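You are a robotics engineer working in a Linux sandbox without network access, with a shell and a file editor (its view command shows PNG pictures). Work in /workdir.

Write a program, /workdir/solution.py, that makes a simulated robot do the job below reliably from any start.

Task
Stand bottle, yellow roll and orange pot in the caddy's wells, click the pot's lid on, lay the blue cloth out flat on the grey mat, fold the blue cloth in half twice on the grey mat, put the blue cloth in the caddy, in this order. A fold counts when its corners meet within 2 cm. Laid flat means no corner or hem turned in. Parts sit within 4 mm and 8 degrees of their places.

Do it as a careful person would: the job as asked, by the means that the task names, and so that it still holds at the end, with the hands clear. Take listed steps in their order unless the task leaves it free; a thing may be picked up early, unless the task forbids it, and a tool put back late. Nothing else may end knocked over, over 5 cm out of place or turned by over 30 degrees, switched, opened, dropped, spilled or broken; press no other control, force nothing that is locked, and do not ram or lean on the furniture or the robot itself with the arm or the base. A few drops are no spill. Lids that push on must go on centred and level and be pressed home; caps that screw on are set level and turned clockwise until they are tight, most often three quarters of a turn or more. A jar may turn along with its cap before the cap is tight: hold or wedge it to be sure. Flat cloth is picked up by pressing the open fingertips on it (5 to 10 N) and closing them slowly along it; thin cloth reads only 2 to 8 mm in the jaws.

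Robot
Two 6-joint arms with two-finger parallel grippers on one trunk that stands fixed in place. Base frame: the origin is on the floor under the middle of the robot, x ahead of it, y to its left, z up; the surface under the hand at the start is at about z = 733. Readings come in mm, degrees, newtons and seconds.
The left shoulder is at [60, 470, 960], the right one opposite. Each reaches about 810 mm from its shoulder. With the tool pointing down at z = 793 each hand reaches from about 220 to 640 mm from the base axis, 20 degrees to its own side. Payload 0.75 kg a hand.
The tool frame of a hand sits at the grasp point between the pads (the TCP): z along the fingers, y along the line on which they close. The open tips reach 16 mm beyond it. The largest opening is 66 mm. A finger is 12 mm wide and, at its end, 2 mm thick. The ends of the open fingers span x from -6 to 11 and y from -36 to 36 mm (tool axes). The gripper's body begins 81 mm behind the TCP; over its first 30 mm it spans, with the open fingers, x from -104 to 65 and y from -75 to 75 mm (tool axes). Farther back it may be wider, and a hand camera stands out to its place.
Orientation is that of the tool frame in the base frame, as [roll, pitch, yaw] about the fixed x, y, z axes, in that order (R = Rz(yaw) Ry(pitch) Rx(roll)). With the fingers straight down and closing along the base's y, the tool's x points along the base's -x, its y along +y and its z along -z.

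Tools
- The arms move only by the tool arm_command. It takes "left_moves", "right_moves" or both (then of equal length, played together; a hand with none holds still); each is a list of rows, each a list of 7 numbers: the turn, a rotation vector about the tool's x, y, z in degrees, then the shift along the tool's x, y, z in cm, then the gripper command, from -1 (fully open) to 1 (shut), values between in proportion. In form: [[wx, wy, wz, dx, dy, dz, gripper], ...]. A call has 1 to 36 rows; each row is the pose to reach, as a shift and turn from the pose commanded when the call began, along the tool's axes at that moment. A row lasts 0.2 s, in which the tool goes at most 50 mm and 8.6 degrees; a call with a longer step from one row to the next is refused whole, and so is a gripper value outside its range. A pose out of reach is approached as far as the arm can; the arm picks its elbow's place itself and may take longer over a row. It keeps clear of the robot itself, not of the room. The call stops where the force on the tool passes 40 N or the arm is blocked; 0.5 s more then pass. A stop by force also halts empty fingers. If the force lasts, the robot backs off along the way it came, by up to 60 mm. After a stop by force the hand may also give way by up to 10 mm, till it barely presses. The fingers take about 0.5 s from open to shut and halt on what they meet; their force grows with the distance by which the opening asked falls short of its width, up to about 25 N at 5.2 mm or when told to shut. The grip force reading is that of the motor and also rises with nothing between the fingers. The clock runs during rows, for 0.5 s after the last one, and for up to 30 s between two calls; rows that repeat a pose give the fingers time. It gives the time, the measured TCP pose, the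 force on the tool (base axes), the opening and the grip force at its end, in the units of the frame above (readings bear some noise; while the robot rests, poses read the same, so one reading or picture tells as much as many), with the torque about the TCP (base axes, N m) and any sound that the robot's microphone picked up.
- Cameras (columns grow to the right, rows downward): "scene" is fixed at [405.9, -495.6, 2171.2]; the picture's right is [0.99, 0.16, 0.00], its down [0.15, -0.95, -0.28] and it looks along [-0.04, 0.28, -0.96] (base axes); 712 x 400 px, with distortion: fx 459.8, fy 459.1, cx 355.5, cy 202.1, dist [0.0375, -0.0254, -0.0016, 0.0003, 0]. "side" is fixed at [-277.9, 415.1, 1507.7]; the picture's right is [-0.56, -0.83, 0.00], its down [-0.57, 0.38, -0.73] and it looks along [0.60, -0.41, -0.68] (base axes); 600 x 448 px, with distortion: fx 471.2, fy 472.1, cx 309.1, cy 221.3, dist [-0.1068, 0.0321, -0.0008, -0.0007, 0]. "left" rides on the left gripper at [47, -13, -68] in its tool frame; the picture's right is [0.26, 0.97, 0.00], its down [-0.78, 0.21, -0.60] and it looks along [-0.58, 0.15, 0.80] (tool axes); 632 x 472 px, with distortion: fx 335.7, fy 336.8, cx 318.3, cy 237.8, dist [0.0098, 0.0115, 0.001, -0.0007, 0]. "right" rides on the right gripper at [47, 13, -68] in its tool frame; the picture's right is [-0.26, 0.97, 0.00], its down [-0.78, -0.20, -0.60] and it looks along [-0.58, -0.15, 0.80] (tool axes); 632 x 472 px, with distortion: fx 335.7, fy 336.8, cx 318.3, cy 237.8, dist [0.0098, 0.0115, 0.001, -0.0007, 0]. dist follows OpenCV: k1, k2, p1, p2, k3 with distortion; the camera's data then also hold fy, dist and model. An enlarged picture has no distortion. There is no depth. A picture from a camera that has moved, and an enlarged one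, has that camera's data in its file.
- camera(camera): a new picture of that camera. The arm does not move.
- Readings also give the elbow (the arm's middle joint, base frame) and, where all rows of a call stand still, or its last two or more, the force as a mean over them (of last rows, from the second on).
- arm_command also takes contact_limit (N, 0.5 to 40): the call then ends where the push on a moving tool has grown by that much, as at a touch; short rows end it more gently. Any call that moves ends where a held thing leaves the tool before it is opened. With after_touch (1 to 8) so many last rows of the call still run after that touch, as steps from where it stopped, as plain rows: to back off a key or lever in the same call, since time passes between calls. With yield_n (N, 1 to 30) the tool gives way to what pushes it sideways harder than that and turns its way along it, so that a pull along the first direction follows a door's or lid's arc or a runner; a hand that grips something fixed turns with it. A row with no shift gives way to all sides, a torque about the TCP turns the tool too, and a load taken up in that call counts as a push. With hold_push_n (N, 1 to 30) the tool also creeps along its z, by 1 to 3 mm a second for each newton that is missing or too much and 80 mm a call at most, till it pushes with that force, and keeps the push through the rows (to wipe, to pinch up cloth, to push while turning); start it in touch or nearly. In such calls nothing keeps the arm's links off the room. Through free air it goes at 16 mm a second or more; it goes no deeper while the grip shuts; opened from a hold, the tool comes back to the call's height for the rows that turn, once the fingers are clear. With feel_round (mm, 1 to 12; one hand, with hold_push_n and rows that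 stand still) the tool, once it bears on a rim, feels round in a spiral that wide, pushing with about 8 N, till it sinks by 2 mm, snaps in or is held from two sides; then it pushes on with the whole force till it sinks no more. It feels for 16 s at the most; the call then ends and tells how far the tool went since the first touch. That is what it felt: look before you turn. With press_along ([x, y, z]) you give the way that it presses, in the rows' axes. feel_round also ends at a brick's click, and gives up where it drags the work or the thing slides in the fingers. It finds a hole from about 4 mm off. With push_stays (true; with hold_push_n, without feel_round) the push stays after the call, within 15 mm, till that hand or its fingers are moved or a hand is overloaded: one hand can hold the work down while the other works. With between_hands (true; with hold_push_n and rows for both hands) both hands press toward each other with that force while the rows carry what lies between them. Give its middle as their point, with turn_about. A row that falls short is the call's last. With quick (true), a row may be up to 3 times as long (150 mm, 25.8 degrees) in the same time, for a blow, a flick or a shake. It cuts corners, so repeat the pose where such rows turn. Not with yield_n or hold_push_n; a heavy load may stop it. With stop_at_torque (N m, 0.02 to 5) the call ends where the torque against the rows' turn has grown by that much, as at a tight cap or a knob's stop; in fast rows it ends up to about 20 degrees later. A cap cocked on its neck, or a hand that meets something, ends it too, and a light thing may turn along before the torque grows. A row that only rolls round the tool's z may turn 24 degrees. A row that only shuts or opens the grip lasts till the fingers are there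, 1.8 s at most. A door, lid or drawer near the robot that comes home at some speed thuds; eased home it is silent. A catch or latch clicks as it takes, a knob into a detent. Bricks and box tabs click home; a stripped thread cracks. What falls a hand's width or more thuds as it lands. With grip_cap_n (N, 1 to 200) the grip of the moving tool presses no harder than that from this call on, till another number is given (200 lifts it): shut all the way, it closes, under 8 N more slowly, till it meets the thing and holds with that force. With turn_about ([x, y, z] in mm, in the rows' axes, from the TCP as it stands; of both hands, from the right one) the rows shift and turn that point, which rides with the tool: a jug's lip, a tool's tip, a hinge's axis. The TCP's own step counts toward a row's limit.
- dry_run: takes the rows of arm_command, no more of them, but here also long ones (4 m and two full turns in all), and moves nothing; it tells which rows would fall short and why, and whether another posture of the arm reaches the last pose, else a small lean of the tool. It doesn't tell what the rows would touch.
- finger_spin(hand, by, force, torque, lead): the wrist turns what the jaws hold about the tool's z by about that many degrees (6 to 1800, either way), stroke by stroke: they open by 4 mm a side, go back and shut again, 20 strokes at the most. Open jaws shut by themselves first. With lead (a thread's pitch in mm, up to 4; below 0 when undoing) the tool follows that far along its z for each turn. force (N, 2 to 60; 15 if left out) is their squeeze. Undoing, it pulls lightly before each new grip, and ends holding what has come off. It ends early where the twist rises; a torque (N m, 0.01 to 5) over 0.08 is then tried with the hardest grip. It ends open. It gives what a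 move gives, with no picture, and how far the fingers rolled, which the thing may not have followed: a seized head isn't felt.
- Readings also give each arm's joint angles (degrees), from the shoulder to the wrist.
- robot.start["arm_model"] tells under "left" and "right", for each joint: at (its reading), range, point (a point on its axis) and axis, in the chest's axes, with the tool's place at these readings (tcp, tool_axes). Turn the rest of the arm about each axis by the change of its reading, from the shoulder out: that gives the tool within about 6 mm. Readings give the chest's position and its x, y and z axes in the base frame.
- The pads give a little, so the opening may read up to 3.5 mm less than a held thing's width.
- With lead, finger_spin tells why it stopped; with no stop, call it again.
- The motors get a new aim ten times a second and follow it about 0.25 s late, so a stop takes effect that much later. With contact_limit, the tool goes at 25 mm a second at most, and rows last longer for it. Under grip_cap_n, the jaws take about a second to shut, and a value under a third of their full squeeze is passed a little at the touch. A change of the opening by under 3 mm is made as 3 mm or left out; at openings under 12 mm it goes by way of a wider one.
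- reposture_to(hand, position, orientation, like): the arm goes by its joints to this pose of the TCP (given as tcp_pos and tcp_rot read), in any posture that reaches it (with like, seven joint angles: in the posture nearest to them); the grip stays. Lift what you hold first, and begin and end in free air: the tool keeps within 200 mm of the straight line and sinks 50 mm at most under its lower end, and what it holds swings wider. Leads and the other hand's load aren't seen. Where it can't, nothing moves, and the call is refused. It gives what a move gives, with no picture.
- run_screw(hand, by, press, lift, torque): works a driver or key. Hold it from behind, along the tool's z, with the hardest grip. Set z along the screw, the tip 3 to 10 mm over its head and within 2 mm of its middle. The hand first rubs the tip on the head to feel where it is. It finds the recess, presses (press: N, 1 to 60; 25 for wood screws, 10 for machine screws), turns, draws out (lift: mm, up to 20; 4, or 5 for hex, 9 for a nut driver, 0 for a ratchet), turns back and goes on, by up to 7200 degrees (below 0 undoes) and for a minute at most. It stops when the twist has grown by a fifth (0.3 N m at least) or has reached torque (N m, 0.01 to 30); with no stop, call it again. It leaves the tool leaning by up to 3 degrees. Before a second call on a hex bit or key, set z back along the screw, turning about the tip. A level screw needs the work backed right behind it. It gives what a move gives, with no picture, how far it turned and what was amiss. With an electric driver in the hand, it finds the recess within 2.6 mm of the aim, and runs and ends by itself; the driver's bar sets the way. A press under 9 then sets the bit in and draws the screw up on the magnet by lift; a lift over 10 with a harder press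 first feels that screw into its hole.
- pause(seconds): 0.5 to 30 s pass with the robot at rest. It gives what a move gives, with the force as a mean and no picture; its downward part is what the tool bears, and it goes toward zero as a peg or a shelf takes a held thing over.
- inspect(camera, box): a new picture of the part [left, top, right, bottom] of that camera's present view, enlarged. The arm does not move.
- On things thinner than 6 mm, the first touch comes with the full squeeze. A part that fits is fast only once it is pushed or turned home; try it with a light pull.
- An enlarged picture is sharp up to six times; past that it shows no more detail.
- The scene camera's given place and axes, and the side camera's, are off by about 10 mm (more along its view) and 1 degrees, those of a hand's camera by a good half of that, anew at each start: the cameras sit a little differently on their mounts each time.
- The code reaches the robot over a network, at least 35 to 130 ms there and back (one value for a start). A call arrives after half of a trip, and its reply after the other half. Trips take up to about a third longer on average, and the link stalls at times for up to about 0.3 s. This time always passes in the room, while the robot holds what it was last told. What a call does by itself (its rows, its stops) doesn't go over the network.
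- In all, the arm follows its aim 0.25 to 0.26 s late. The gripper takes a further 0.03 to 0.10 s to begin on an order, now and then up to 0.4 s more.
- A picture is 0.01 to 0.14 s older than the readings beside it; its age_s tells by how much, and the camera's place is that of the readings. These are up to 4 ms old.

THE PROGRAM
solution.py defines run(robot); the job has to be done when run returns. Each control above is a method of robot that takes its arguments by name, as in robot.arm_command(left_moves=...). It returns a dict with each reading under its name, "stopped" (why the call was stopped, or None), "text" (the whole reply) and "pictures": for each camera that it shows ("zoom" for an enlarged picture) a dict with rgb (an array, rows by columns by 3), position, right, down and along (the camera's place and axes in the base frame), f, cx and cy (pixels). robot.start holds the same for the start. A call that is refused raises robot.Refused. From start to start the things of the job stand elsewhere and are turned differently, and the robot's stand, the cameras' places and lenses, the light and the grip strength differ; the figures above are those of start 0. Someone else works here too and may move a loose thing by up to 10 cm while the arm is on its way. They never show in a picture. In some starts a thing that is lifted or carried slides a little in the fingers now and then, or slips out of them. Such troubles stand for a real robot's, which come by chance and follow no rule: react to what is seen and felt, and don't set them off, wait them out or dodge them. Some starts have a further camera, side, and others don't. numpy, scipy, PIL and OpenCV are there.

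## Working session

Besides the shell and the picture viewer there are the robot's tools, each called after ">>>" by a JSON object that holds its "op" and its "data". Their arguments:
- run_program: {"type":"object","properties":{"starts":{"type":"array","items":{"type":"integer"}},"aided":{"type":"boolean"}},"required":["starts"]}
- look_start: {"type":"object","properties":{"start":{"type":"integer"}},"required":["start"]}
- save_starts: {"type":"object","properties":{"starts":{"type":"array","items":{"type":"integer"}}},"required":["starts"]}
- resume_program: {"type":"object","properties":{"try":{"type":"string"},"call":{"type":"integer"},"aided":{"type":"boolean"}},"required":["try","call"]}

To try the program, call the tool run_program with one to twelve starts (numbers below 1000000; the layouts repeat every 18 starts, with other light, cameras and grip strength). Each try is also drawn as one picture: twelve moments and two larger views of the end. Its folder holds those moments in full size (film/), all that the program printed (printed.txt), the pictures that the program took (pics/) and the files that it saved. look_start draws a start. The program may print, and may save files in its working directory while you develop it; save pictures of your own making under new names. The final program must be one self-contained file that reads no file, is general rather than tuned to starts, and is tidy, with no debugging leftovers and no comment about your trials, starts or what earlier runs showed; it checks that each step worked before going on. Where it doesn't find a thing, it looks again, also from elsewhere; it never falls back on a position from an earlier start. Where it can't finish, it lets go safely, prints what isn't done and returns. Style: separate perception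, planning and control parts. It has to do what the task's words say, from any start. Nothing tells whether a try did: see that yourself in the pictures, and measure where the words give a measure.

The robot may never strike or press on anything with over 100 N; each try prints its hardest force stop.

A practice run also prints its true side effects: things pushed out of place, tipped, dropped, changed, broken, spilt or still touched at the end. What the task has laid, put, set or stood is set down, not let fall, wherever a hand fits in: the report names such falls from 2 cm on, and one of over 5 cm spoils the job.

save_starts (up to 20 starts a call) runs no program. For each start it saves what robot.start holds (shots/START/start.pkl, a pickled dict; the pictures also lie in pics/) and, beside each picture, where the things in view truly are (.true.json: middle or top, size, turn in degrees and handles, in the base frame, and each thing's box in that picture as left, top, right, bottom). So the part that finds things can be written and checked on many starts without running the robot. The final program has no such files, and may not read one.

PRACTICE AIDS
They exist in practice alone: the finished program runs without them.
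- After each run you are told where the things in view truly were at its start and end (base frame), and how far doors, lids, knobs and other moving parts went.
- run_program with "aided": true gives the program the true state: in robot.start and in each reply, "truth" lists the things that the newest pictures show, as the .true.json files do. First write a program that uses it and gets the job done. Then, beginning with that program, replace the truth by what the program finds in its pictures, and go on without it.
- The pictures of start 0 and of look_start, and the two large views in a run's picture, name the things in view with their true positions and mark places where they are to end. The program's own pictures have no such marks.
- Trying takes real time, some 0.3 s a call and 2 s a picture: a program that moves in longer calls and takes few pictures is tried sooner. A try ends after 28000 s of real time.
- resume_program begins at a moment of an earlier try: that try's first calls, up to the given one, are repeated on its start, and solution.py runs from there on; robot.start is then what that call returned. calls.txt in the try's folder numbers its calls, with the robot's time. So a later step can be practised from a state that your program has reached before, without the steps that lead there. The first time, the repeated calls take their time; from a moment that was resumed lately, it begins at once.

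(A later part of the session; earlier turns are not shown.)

View /workdir/pics/m.png

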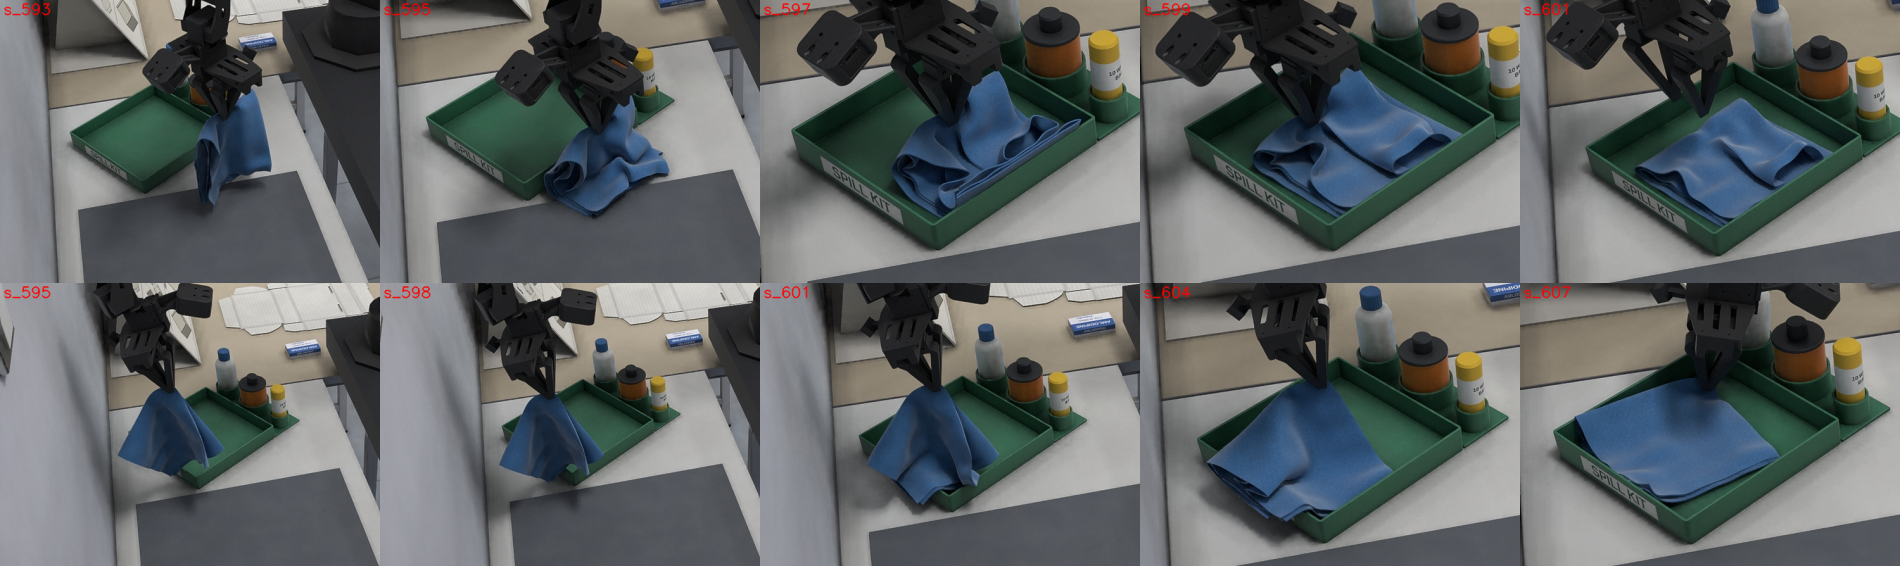

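```bash
cd /workdir && wc -l src/* && cat src/80_cloth.py
```

```text
    35 src/00_head.py
   213 src/10_geometry.py
   176 src/20_views.py
    49 src/22_colour.py
   170 src/25_calibration.py
   236 src/27_parts.py
   168 src/30_cloth_sight.py
   193 src/40_planning.py
   642 src/45_cloth_planning.py
   224 src/50_control.py
    65 src/60_setup.py
   325 src/70_parts.py
   291 src/80_cloth.py
    43 src/90_job.py
  2830 total
# =============================================================================
# Control: holding the cloth
# =============================================================================

class ClothHands:
    """Pinching, carrying, stretching and letting go of the cloth."""

    PRESS = 6.5
    SLIDING_PRESS = 3.3

    def __init__(self, rig, table):
        self.rig, self.table = rig, table

    @staticmethod
    def holds(arm):
        return arm.aim_opening < 1 and arm.opening > 0.6

    def _close(self, pinches, height):
        rig = self.rig
        rig.travel({p.arm: p.pose(CLOTH_Z + 40) for p in pinches}, height=height, opening=pinches[0].jaws.opening)
        rig.play({p.arm: [(p.arm.aim, p.jaws.opening)] for p in pinches})
        rig.touch_down({p.arm: p.pose() for p in pinches}, self.PRESS)
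        for _ in range(4):
            rows = max(4, round(pinches[0].arm.opening / 3.5))
            tracks = {p.arm: [(p.closing_pose(width), width) for width in np.linspace(p.arm.opening, 0, rows + 1)[1:]]
                      for p in pinches}
            if rig.play(tracks, hold_push_n=self.PRESS):
                break

    def _lift_all_layers(self, pinch):
        """Lift the pinch, making it anew while it leaves a layer lying; whether it came to hold them all."""
        for again in range(4):
            if again:
                self.put_back([pinch])
                self._close([pinch], 0)
            self.rig.lift_off({pinch.arm: pinch.lifted_pose()})
            if self.holds(pinch.arm) and cloth_share(self.rig.hand_view(pinch.arm), pinch.jaws.swept()) < 0.3:
                return True
        return False

    def pinch(self, pinches, layered=None):
        """Take hold with each hand, the layered pinch leaving no layer behind; where that fails, all let go."""
        self._close(pinches, 880)
        whole = not layered or self._lift_all_layers(layered)
        if pinches != [layered]:
            self.rig.lift_off({p.arm: p.lifted_pose() for p in pinches if p is not layered})
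        held = whole and all(self.holds(p.arm) for p in pinches)
        if not held:
            self.put_back(pinches)
        return held

    def put_back(self, pinches):
        self.rig.move({p.arm: shifted(p.pose(CLOTH_Z + 4, 0), at_height(p.jaws.held - p.jaws.anchor, 0)) for p in pinches},
                      speed=60, pressing=True)
        self.release([p.arm for p in pinches], -unit(sum(p.jaws.inward for p in pinches) + 1e-6))

    def carry(self, stops, speed=150.0, **options):
        """Go through stops that give a pose for each arm; whether the hands still hold the cloth."""
        rig, arms = self.rig, list(stops[0])
        if not rig.move({arm: [stop[arm] for stop in stops] for arm in arms}, speed=speed, rest=1, **options):
            if rig.strained and arms[0] is rig.left:
                self._draw_off_mat(arms)
                raise Mishap("the cloth has caught on the mat")
            rig.move(stops[-1], speed=speed, rest=1, **options)
        return all(map(self.holds, arms))

    def _draw_off_mat(self, arms):
        """Free a cloth that can't be lifted by sliding it off the mat's left side."""
        rig, arm = self.rig, self.rig.left
        lows = {hand: holding_pose(hand, at_height(hand.tips, CLOTH_Z + 9), *yaw_and_lean(hand.aim), self.table.obstacles())
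                for hand in arms}
        rig.move(lows, speed=60, pressing=True)
        if rig.right in arms:
            self.release([rig.right], heading(0), 0.0)
            park(rig, [rig.right])
        rig.go(arm, tips_pose(at_height(self.table.mat.point(340 - self.table.mat.centre[0], 440), CLOTH_Z + 9), 0.0, np.zeros(2)),
               speed=60, pressing=True)
        self.release([arm], heading(90))

    def stretch(self, bar, middle, z, way, longest):
        """Draw the hands apart till the cloth holds them back, and leave the bar just that long."""
        rig, step, reached = self.rig, 7.0, None
        while bar.length < longest and all(map(self.holds, bar.arms)):
            bar.length += step
            rig.move(bar.poses(middle, z, way), speed=60, rest=1, pressing=True)
            before, reached = reached, norm(rig.left.tips - rig.right.tips)
            if before is not None and reached - before < 0.45 * step:
                bar.length = reached - 1.0
                break

    def release(self, arms, along, sweep=SWEEP):
        """Open so that the held hem falls on along the way, then lift the fingers off."""
        steps = ((0.1, 0, 8), (0.25, 0, 16), (0.5, 0, 30), (0.5, 0, 30), (0.8, 3, 30), (1, 14, 30), (1, 45, 40))
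        self.rig.play({arm: [(within_reach(arm, shifted(arm.aim, at_height(out * sweep * along, up))), width)
                             for out, up, width in steps] for arm in arms}, pressing=True)

    def lay(self, lay, obstacles):
        """Pinch the cloth, hang it up and lay it down; False if it couldn't be pinched."""
        if not self.pinch(lay.pinches):
            return False
        bar = Bar(lay.pinches, obstacles, None if len(lay.pinches) == 2 else lay.pinches[0].yaw + 150)
        self.carry(lay.lifting(bar), speed=200)
        self.stretch(bar, lay.start, lay.top, lay.way, lay.longest)
        self.carry(lay.stops(bar), pressing=True)
        self.release(bar.arms, lay.along)
        return True

    def comb(self, stroke, height=880):
        rig, arm, widest = self.rig, stroke.arm, stroke.jaws.opening
        rig.travel({arm: stroke.pose(CLOTH_Z + 40, 0)}, height=height, opening=0)
        rig.touch_down({arm: stroke.pose(CLOTH_Z, 0)}, 5.0)
        rig.play({arm: [(stroke.pose(CLOTH_Z + 5, width), width) for width in np.linspace(0, widest, 13)[1:]]}, hold_push_n=5.0)
        rig.lift_off({arm: stroke.pose(CLOTH_Z + 40)})

    def stow(self, stowing):
        """Take the pinched cloth to the tray, lay it down there and stroke out the ridge that the jaws have made."""
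        stops = stowing.way_in()
        self.carry(stowing.way_over(), speed=120)
        self.carry(stops[:-2], speed=70)
        held = self.carry(stops[-2:], speed=70)
        self.rig.settle(stops[-1], 3.0, tries=2)
        self.release([stowing.arm], heading(stowing.way), 0.0)
        if held:
            self.comb(stowing.stroke, 0)

    def slide(self, stops, opening=0.0):
        """Slide the cloth along under the fingertips, making up at the end for how far they trail."""
        rig, arms = self.rig, list(stops[0])
        rig.travel(raised(stops[0], 40 * UP), height=880, opening=opening)
        rig.touch_down(raised(stops[0], 2 * UP), self.SLIDING_PRESS)
        rig.play({arm: [(shifted(stop[arm], 7 * UP), opening) for stop in stops[1:] + stops[-1:]] for arm in arms},
                 hold_push_n=self.SLIDING_PRESS)
        lacks = {arm: at_height(apply(stops[-1][arm], TIPS) - arm.tips, 0) for arm in arms}
        rig.play({arm: [(shifted(arm.aim, share * lacks[arm]), opening) for share in (0.5, 1, 1)] for arm in arms},
                 hold_push_n=self.SLIDING_PRESS)
        rig.lift_off({arm: shifted(stops[-1][arm], 55 * UP) for arm in arms})


# =============================================================================
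# Control: spreading, folding and stowing the cloth
# =============================================================================

class ClothWork:
    def __init__(self, rig, table):
        self.rig, self.table, self.mat, self.hands = rig, table, table.mat, ClothHands(rig, table)

    def look(self):
        """With the arms out of the way, find the cloth and the caddy."""
        rig, mat, table = self.rig, self.mat, self.table
        park(rig)
        table.cloth_posts = []
        table.follow_caddy()
        low = np.array([205, table.caddy.point(TRAY_CENTRE)[1] - 160])
        high = mat.centre + (MAT_SIDE / 2 + WALL_BEYOND_MAT, 480)
        for camera in rig.fixed_views:
            cloth = find_cloth(table.zone_view((low, high), camera), low, high)
            if cloth:
                return self._sight(cloth.outline.min(0) - 30, cloth.outline.max(0) + 30, camera) or cloth
        raise Failure("the cloth was not found")

    def _sight(self, low, high, camera="scene"):
        view = self.rig.close_up(box_points((low[0], high[0]), (low[1], high[1]), (CLOTH_Z, CLOTH_Z), 1000), camera)
        return find_cloth(view, low, high)

    def spread(self, turns=30):
        planner = SpreadPlanner(self.rig.arms, self.mat)
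        nearly = 0
        for _ in range(turns):
            cloth = self.look()
            obstacles, stroke = self.table.obstacles(), None
            if cloth.spread > 0.93:
                quad = Quad(cloth)
                if is_flat(quad, min(nearly / 3, 1.0)) and is_on_mat(cloth, self.mat):
                    return quad
                stroke = planner.plan_combing(quad, obstacles)
                nearly += not stroke
            if stroke:
                self.hands.comb(stroke)
            else:
                lay = planner.plan(cloth, obstacles)
                planner.note(lay, self.hands.lay(lay, obstacles))
        raise Failure("the cloth could not be laid flat")

    def _follow(self, fold, bar):
        """Let the fold's target follow the corners that the hands' cameras see; how far they have gone."""
        offsets = np.array([find_corner(self.rig.hand_view(arm), fold.target[end], heading(fold.way), fold.outward(end))
                            for end, arm in enumerate(bar.arms)])
        fold.follow(offsets)
        return np.nan_to_num(offsets)

    def _fold(self, fold):
        """Make the fold, lifting it off and laying it anew while it drags the lower layer along."""
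        hands = self.hands
        bar = Bar(fold.pinches, self.table.obstacles())
        hands.carry(fold.drawing_stops(bar), speed=90)
        around = np.concatenate([fold.target + 50 * fold.across, fold.target - 75 * fold.across])
        cloth = self._sight(around.min(0) - 35, around.max(0) + 35)
        if cloth:
            fold.aim_again(cloth)
        for again in range(4):
            if again:
                hands.carry(fold.arch_stops(bar)[-2::-1], speed=100, pressing=True)
            hands.carry(fold.arch_stops(bar)[:-1], speed=100, pressing=True)
            aside = self._follow(fold, bar)[0, 1]
            hands.carry(fold.arch_stops(bar)[-1:], speed=60, pressing=True)
            dragged = self._follow(fold, bar)[:, 0]
            if dragged.mean() < 4 and abs(aside) < 6:
                break
            fold.lifts += 0.6 * max(dragged.mean(), 0)
        hands.release(bar.arms, heading(fold.way))
        park(self.rig)
        for stroke in fold.plan_combing(bar.arms, bar.obstacles):
            hands.comb(stroke)
            park(self.rig)

    def _folded(self, sides):
        quad = Quad(self.look())
        return quad if is_folded(quad, sides) else None

    def fold(self, quad, layers):
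        """Fold the near half on to the far one; the new outline if the layers came out even."""
        for _ in range(4):
            fold = Fold(quad, layers, self.mat)
            if not fold.plan(self.rig.arms, self.table.obstacles()):
                return None
            if self.hands.pinch(fold.pinches, fold.pinches[0] if layers == 2 else None):
                self._fold(fold)
                return self._folded((HALF_SIDE, CLOTH_SIDE / layers))
            quad = Quad(self.look())
            if not (is_flat(quad, 1.0) if layers == 1 else is_folded(quad, (CLOTH_SIDE, HALF_SIDE))):
                return None
        return None

    def turn(self, quad):
        turn = plan_turn(self.rig.arms, quad, self.mat, self.table.obstacles())
        if not turn:
            return None
        self.hands.slide(turn.stops())
        return self._folded((CLOTH_SIDE, HALF_SIDE))

    def fold_twice(self, quad):
        """Fold the flat cloth in half, turn it and fold it again; the outline of the folded cloth if all came out even."""
        quad = self.fold(quad, 1)
        quad = quad and self.turn(quad)
        return quad and self.fold(quad, 2)

    def _lift_into_tray(self, pinch, obstacles):
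        stowing = plan_stowing(pinch, self.table.caddy, obstacles)
        if not stowing:
            raise Failure("the tray is out of reach")
        if not self.hands.pinch([pinch], pinch):
            return
        if self.table.caddy_stayed():
            self.hands.stow(stowing)
        else:
            self.hands.put_back([pinch])

    def stow(self, quad):
        """Lay the folded cloth in the tray; whether it lies wholly inside and is still folded."""
        pointing = heading(45)
        for _ in range(7):
            obstacles, centre = self.table.obstacles(), quad.corners.mean(0)
            corner = max(quad.corners, key=lambda corner: corner @ pointing)
            brinks = [Brink(self.rig.right, self.mat, turn, obstacles) for turn in (-90, 180, 90)]
            pinch = next(filter(None, (brink.plan_pinch(centre, corner) for brink in brinks)), None)
            if pinch:
                self._lift_into_tray(pinch, obstacles)
            else:
                shove = cheapest(shove for brink in brinks for shove in brink.shoves(centre, corner))[1]
                if not shove:
                    raise Failure("there is no room beside the mat to take the folded cloth")
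                self.hands.slide(shove[0], 58.0)
                pointing = shove[1]
            quad = Quad(self.look())
            if not is_packed(quad) or self.table.caddy.covers(quad.cloth.centre):
                break
        return is_packed(quad) and overhang(quad.cloth, self.table.caddy) < 12

    def pack(self, rounds=6):
        """Spread, fold and stow the cloth, beginning anew whenever a step comes out badly."""
        for _ in range(rounds):
            try:
                quad = self.fold_twice(self.spread())
                if quad and self.stow(quad):
                    return
                print("The cloth is not neatly folded; spreading it again")
            except Mishap as mishap:
                print(f"{mishap}; spreading it again")
        raise Failure("the cloth would not stay neatly folded")
```

```bash
cd /workdir && cat src/90_job.py && cat src/00_head.py && cat build.py
```

```text
# =============================================================================
# The job
# =============================================================================

def let_go(rig):
    """Set down whatever the hands hold where it is, and take them away."""
    for arm in rig.arms:
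        arm.start_afresh(arm.command)
        if ClothHands.holds(arm):
            down = shifted(arm.aim, UP * (CLOTH_Z + 5 - arm.tips[2]))
            rig.go(arm, within_reach(arm, down), speed=60, contact_limit=12)
            rig.set_opening([arm], min(arm.opening + 25, FULL_OPENING), pressing=True)
    park(rig)


def pack_caddy(rig, undone):
    """Do the steps in their order, striking each off the list once it is seen to be done."""
    table = Table(rig, calibrate(rig))
    stower = Stower(rig, table)
    table.survey()
    for part in PARTS:
        stower.stow(part)
        undone.remove(part.name)
    ClothWork(rig, table).pack()
    undone.remove("cloth")
    table.survey()
    for part in PARTS:
        undone.append(part.name)
        stower.stow(part)
        undone.remove(part.name)


def run(robot):
    rig, undone = Rig(robot), [part.name for part in PARTS] + ["cloth"]
    try:
        pack_caddy(rig, undone)
        print("The caddy is packed")
    except Exception as trouble:
        print(f"Stopped: {trouble}. Not in the caddy as asked: {', '.join(undone)}")
        try:
            let_go(rig)
        except robot.Refused as refusal:
            print(f"The hands could not be taken away: {refusal}")
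"""Pack the cleaning caddy.

The bottle, the roll and the pot are stood in their wells, the lid is clicked on,
and the cloth is spread on the mat, folded twice and laid in the caddy's tray.
Lengths are in mm, angles in degrees, forces in N.
"""
import itertools
import math

import cv2
import numpy as np
from scipy import ndimage
from scipy.optimize import least_squares
from scipy.spatial.transform import Rotation

TABLE_Z = 730.0
MAT_Z = 733.0
MAT_SIDE = 370.0
TIP_REACH = 16.0
TIPS = np.array([1.1, 0.0, TIP_REACH])
PADS = np.array([1.1, 0.0, 8.0])
FULL_OPENING = 66.0
# Cuts through a finger, in tool axes: z, least and greatest x, least and greatest distance from the jaw's face.
FINGER_SECTIONS = ((TIP_REACH, -4, 6.2, 0, 2), (1, -9.3, 9.1, 0.5, 9.5), (-14, -14.5, 12, 1, 17),
                   (-30, -20.5, 15, 2, 23), (-45, -26, 18, 3, 28))


class Failure(Exception):
    """A step that could not be done."""


class Mishap(Exception):
    """Something isn't where it was, or has left the hand: look again and go on from there."""


import glob,sys
src=''.join(open(f).read() for f in sorted(glob.glob('/workdir/src/*.py')))
open('/workdir/dev/sol.py','w').write(src)
if len(sys.argv)>1:
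    src+=open('/workdir/dev/hooks.py').read()+open(sys.argv[1]).read()
open('/workdir/solution.py','w').write(src.rstrip()+'\n')
```

```bash
cd /workdir && cat src/45_cloth_planning.py | head -330
```

```text
# =============================================================================
# Planning: holds on the cloth
# =============================================================================

HALF_SIDE = CLOTH_SIDE / 2
FLAP = 14.0
HEM_DEPTH = 18.0
CORNER_INSET = 16.0
SWEEP = 20.0
NO_PLAN = (np.inf, None)


def cheapest(plans):
    """Of (cost, plan) pairs, the one that costs least."""
    return min(plans, key=lambda plan: plan[0], default=NO_PLAN)


def by_cost(plans):
    return sorted(plans, key=lambda plan: plan[0])


def tips_pose(tips, yaw, lean):
    pose = hand_pose(tips, yaw, lean)
    return shifted(pose, -pose[:3, :3] @ TIPS)


def holding_pose(arm, tips, yaw, lean, obstacles):
    """The hand with its tips at the point, leaning out as far as the arm's length and the wall ask."""
    outward = heading(arm.kinematics.azimuth(tips))
    for more in range(0, 91, 2):
        pose = tips_pose(tips, yaw, lean + more * outward)
        if arm.kinematics.reaches(pose, 14) and obstacles.wall_clearance(apply(pose, HAND_BODY)) > 10:
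            return pose
    return within_reach(arm, tips_pose(tips, yaw, lean + 60 * outward))


class Jaws:
    """How the fingertips take the cloth at a point of its edge, closing along the given way.

    The inner finger pins the cloth at the anchor. The outer one, rolled down to the mat, meets the edge
    and then rises with it, so that the hem stands up between the pads as a flap and makes no loop.
    """

    THICKNESS = 2.3
    DRAWN_BACK = 22.0
    SWEPT = ((-12, -22), (6, 22))

    def __init__(self, edge, way, depth):
        self.edge, self.way, self.inward, self.depth = edge, way, way, depth
        self.anchor, self.opening = edge + depth * way, depth + 13

    @property
    def held(self):
        """The point of the cloth that comes to be at the fingertips."""
        return self.edge + FLAP * self.way

    def middle(self, opening):
        return self.anchor - self.way * opening / 2

    def level(self, opening):
        """The roll that has one finger on the cloth and the other on the mat."""
        return min(13.0, math.degrees(math.atan2(self.THICKNESS, opening + 2)))

    def roll(self, opening):
        return np.interp(self.depth - opening, (2, 7, self.depth - 7, self.depth),
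                         (self.level(max(opening, self.depth - 2)), -6, -6, 6))

    def swept(self):
        """Points of the mat that are bare once the hem has been lifted and drawn back."""
        patch = plan_grid(*self.SWEPT, 1.0).reshape(-1, 2)
        return apply(plan_pose(self.anchor, bearing(self.inward), CLOTH_Z), at_height(patch, 0))


class AcrossJaws(Jaws):
    """Level jaws that close on a point from both sides, and raise a ridge that runs inward from it."""

    DRAWN_BACK = 32.0
    SWEPT = ((15, -38), (33, -18))

    def __init__(self, point, inward, opening):
        super().__init__(point, inward, 0.0)
        self.way, self.opening = left_of(inward), opening

    @property
    def held(self):
        return self.anchor

    def middle(self, opening):
        return self.anchor

    def roll(self, opening):
        return 0.0


class CombJaws(Jaws):
    """Jaws that open instead: the inner finger pins the cloth, and the outer one strokes out what is turned in."""

    def __init__(self, dent, point, way):
        super().__init__(point + dent * way, way, dent + 8)
        self.opening = min(2 * dent + 24, 62)

    def roll(self, opening):
        return -math.degrees(math.atan2(1.2, max(opening, 8) + 2))


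class Pinch:
    """One hand's way of putting the jaws on the cloth."""

    def __init__(self, arm, jaws, yaw, lean):
        self.arm, self.jaws, self.yaw, self.lean = arm, jaws, yaw, lean

    def pose(self, z=CLOTH_Z, opening=None):
        jaws = self.jaws
        opening = jaws.opening if opening is None else opening
        return tips_pose(at_height(jaws.middle(opening), z), self.yaw,
                         self.lean * heading(self.yaw) + jaws.roll(opening) * jaws.way)

    def closing_pose(self, opening):
        """The pose to aim at while pressing and closing: a pressing arm gives way along its reach and its lean."""
        drift = 6 * heading(self.arm.kinematics.azimuth(at_height(self.jaws.anchor, 0))) + 0.3 * self.lean * heading(self.yaw)
        closed = np.clip(2.5 - 2.5 * opening / self.jaws.opening, 0, 1)
        return shifted(self.pose(CLOTH_Z + 5, opening), at_height(-closed * drift, 0))

    def lifted_pose(self):
        return shifted(self.pose(CLOTH_Z + 42, 0), at_height(self.jaws.DRAWN_BACK * self.jaws.inward, 0))

    def is_possible(self, obstacles):
        poses = [self.pose(CLOTH_Z - 10, width) for width in (self.jaws.opening, 9, 0)] + [self.pose(CLOTH_Z + 40)]
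        return (all(self.arm.kinematics.reaches(pose, 10) for pose in poses)
                and all(obstacles.hand_clearance(self.pose(CLOTH_Z, width), width + 10) > 5 for width in (self.jaws.opening, 0))
                and trunk_clearance(poses[0]) > 0)


def hem_jaws(cloth, point, along, depth=HEM_DEPTH):
    """Ways to set the jaws across the hem at the point, each with its cost."""
    inward = left_of(along) * np.sign(left_of(along) @ (cloth.centre - point))
    ways = [(turn, heading(bearing(inward) + turn)) for turn in (0, 15, -15, 30, -30)]
    return [(0.8 * abs(turn), Jaws(cloth.entry(point, way), way, depth)) for turn, way in ways]


def tip_jaws(cloth, tip, misses):
    return hem_jaws(cloth, tip.point, left_of(tip.inward), HEM_DEPTH + 1 + 3 * misses)


def plan_pinches(arm, jaws_plans, facing, obstacles, most=40):
    """The cheapest pinches that the arm can make with such jaws, upright and facing that way if it may be."""
    plans = [(cost + 0.2 * abs(lean) + 0.012 * lean ** 2 + 0.15 * abs(wrap(yaw - facing)), Pinch(arm, jaws, yaw, lean))
             for cost, jaws in jaws_plans for yaw in (bearing(jaws.way) + 90, bearing(jaws.way) - 90)
             for lean in range(-36, 41, 4)]
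    return list(itertools.islice((plan for plan in by_cost(plans) if plan[1].is_possible(obstacles)), most))


def plan_pair(lefts, rights, serves=lambda pinches: True):
    """The cost and the pinches of the cheapest pair that leaves room between the hands and serves its purpose."""
    pairs = by_cost((left[0] + right[0], (left[1], right[1])) for left in lefts for right in rights)
    roomy = (pair for pair in pairs if room_between([pinch.pose() for pinch in pair[1]]) > 10)
    return next((pair for pair in itertools.islice(roomy, 25) if serves(pair[1])), NO_PLAN)


class Bar:
    """The edge by which one hand or both carry the cloth. Its way is square to it, with the left hand on its left."""

    CHANGES = range(-16, 29, 4)

    def __init__(self, pinches, obstacles, way=None):
        self.pinches, self.obstacles = pinches, obstacles
        self.arms = [pinch.arm for pinch in pinches]
        first, last = pinches[0].jaws.held, pinches[-1].jaws.held
        self.middle, self.length = (first + last) / 2, norm(last - first)
        self.way = bearing(last - first) + 90 if way is None else way
        self.room = np.inf

    def _hand(self, pinch, middle, z, way, change):
        """A hand's pose, leaning in by so much more than it did when it pinched, and how far it clears the table's things."""
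        inward, turn = pinch.arm.side * heading(way - 90), wrap(pinch.yaw - self.way)
        lean = pinch.lean * heading(way + turn) + change * inward
        pose = holding_pose(pinch.arm, at_height(middle - self.length / 2 * inward, z), way + turn, lean, self.obstacles)
        return pose, self.obstacles.hand_clearance(pose, 30)

    def poses(self, middle, z, way, beyond=0.0):
        """The hands' poses, in a posture that also serves so far on along the way; the least room is noted."""
        shift, hands, best = beyond * heading(way), {}, (-np.inf, None)
        for changes in sorted(itertools.product(self.CHANGES, repeat=len(self.arms)), key=lambda c: np.dot(c, c)):
            for key in set(zip(self.pinches, changes)) - set(hands):
                hands[key] = self._hand(key[0], middle + shift, z, way, key[1])
            poses, rooms = zip(*(hands[key] for key in zip(self.pinches, changes)))
            if min(rooms) > best[0]:
                best = max(best, (min(*rooms, room_between(poses) - 4), poses), key=lambda plan: plan[0])
            if best[0] > 8:
                break
        self.room = min(self.room, best[0])
        return {arm: shifted(pose, -at_height(shift, 0)) for arm, pose in zip(self.arms, best[1])}


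def raised(stop, shift):
    return {arm: shifted(pose, shift) for arm, pose in stop.items()}


# =============================================================================
# Planning: spreading the cloth
# =============================================================================

def flat_place(mat):
    """Where the middle of the spread cloth is to lie: within reach, clear of the wall, a side near both arms."""
    return mat.point(np.clip(445 - mat.centre[0], -22, 12), 22 if mat.centre[1] > 0 else -8)


def is_flat(quad, leeway):
    """Whether the outline is the whole cloth's; a leeway of 1 lets slight wrinkles pass."""
    return (quad.lengths.min() > CLOTH_SIDE - 7 - 5 * leeway and quad.skew < 4.5 + 4 * leeway
            and quad.blunt.max() < 6 + 2 * leeway and quad.waviness < 6 + 2 * leeway and quad.cloth.spread > 0.95)


def is_on_mat(cloth, mat):
    return np.abs(mat.local(cloth.outline)).max() < MAT_SIDE / 2


class Lay:
    """One turn at spreading: the cloth is pinched, hung up and laid down along a way, its lower edge trailing."""

    def __init__(self, kind, end, way, drop, drag, longest=0.0, backwards=False):
        self.kind, self.end, self.way, self.drop, self.longest = kind, end, way, drop, longest
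        self.along = heading(way + 180 * backwards)
        self.start, self.top = end - (drop + drag) * self.along, MAT_Z + drop + 25
        self.pinches = None

    def by(self, pinches):
        self.pinches = pinches
        return self if pinches else None

    def lifting(self, bar):
        """Up till the cloth hangs clear, and only then across."""
        over = np.array([min(bar.middle[0], 470), bar.middle[1]])
        return [bar.poses(bar.middle, 880, bar.way), bar.poses(over, self.top, bar.way + wrap(self.way - bar.way) / 2),
                bar.poses(self.start, self.top, self.way)]

    def landing(self, bar):
        return bar.poses(self.end, MAT_Z + 6, self.way, SWEEP * (self.along @ heading(self.way)))

    def stops(self, bar):
        touching, last = self.start + 65 * self.along, self.landing(bar)
        stops = [(self.start, self.top), (self.start, self.top - 15), (touching, self.top - 45),
                 ((touching + self.end) / 2 - 5 * self.along, MAT_Z + self.drop / 2 - 6)]
        return [bar.poses(xy, z, self.way) for xy, z in stops] + [raised(last, at_height(-14 * self.along, 6)), last]

    def is_possible(self, pinches, obstacles):
        bar = Bar(pinches, obstacles)
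        self.landing(bar)
        return bar.room > 3


class SpreadPlanner:
    """Chooses the next turn from the cloth's outline.

    Trailed by any point, a cloth ends in a true corner. Laid by its head and by a point beside that
    corner, it lies in two unequal halves, and the greater one shows a whole hem. Laid by a hem it is spread.
    Deep pinches would crease it and a pull across the threads would skew it, so there are none.
    """

    def __init__(self, arms, mat):
        self.arms, self.mat = arms, mat
        self.kinds, self.best, self.stalled, self.misses, self.combed = [None], 0.0, 0, 0, []

    def plan_combing(self, quad, obstacles):
        """A stroke over a corner or hem that is turned in and has had none since the cloth was laid, or None."""
        for dent, point, way in quad.dents():
            if 6 < dent < 30 and all(norm(point - done) > 50 for done in self.combed):
                self.combed.append(point)
                jaws = [(0.0, CombJaws(dent, point, way))]
                stroke = cheapest(plan for arm in self.arms for plan in plan_pinches(arm, jaws, bearing(way), obstacles, 1))[1]
                if stroke:
                    return stroke
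        return None

    def plan(self, cloth, obstacles):
        self.cloth, self.obstacles, last = cloth, obstacles, self.kinds[-1]
        if last == "side" and not self.misses:
            self.stalled = 0 if cloth.spread > self.best + 0.03 else self.stalled + (1 if cloth.spread > 0.85 else 3)
        self.best = max(self.best, cloth.spread)
        choices = []
        if self.stalled < 6 and self.misses < 3:
            if cloth.spread > 0.6 or last == "slant":
                choices.append(self._by_side)
            if last in ("tip", "slant", "side") and self.kinds[-2:] != ["slant", "slant"]:
                choices.append(self._by_slant)
        for choice in choices + [self._by_tip, self._by_face]:
            lay = choice()
            if lay:
                return lay
        raise Failure("the cloth lies out of both hands' reach")

    def note(self, lay, held):
        self.misses = 0 if held else self.misses + 1
        if held:
            self.kinds.append(lay.kind)
            self.combed = []
            if lay.kind != "side":
                self.best, self.stalled = 0.0, 0

    def _pair(self, lay, holds):
        """The cost and the pinches for the lay, from two holds: each a point with its ways to set the jaws."""
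        left, right = sorted(holds, key=lambda hold: -hold[0][1])
        return plan_pair(*(plan_pinches(arm, jaws, bearing(other[0] - point), self.obstacles)
                           for arm, (point, jaws), other in zip(self.arms, (left, right), (right, left))),
                         lambda pinches: lay.is_possible(pinches, self.obstacles))

    def _sides(self):
        """Pairs of corners between which a whole hem may run, each with the doubt about it."""
        cloth, sides = self.cloth, []
        for first, last in itertools.permutations(cloth.corners(150), 2):
            length, along = norm(last.point - first.point), unit(last.point - first.point)
            outside = (first.point - cloth.between(first, last)) @ left_of(along)
            crooked = np.abs(outside if cloth.spread > 0.75 else np.concatenate([outside[:50], outside[-50:], outside / 3])).max()
            if 225 < length < CLOTH_SIDE + 20 and crooked < 30:
                doubt = sum(0.5 * max(abs(corner.angle - 90) - 15, 0) for corner in (first, last))
                doubt += 0.3 * abs(CLOTH_SIDE - length) + 0.7 * crooked
                if doubt < 25 or cloth.spread > 0.6:
                    sides.append((doubt + 0.2 * abs(wrap(bearing(along) + 90)), (first.point, last.point)))
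        return by_cost(sides)

    def _by_side(self):
        """Laid forwards, the cloth is turned over, and a corner that was turned under comes to lie on top."""
        tucked = self.combed and Quad(self.cloth).blunt.max() > 8
        best, backwards = NO_PLAN, self.stalled % 2 == 0 and self.cloth.spread > 0.75 and not tucked
        end = flat_place(self.mat) + (HALF_SIDE - FLAP) * heading(self.mat.yaw + 180 * backwards)
        for doubt, (first, last) in self._sides():
            if doubt < best[0]:
                length, inset = norm(last - first), CORNER_INSET * unit(last - first)
                longest = 0.0 if length > CLOTH_SIDE - 14 else min(CLOTH_SIDE + 8, length + 45) - 2 * CORNER_INSET
                lay = Lay("side", end, self.mat.yaw, CLOTH_SIDE - FLAP, 45, longest, backwards)
```

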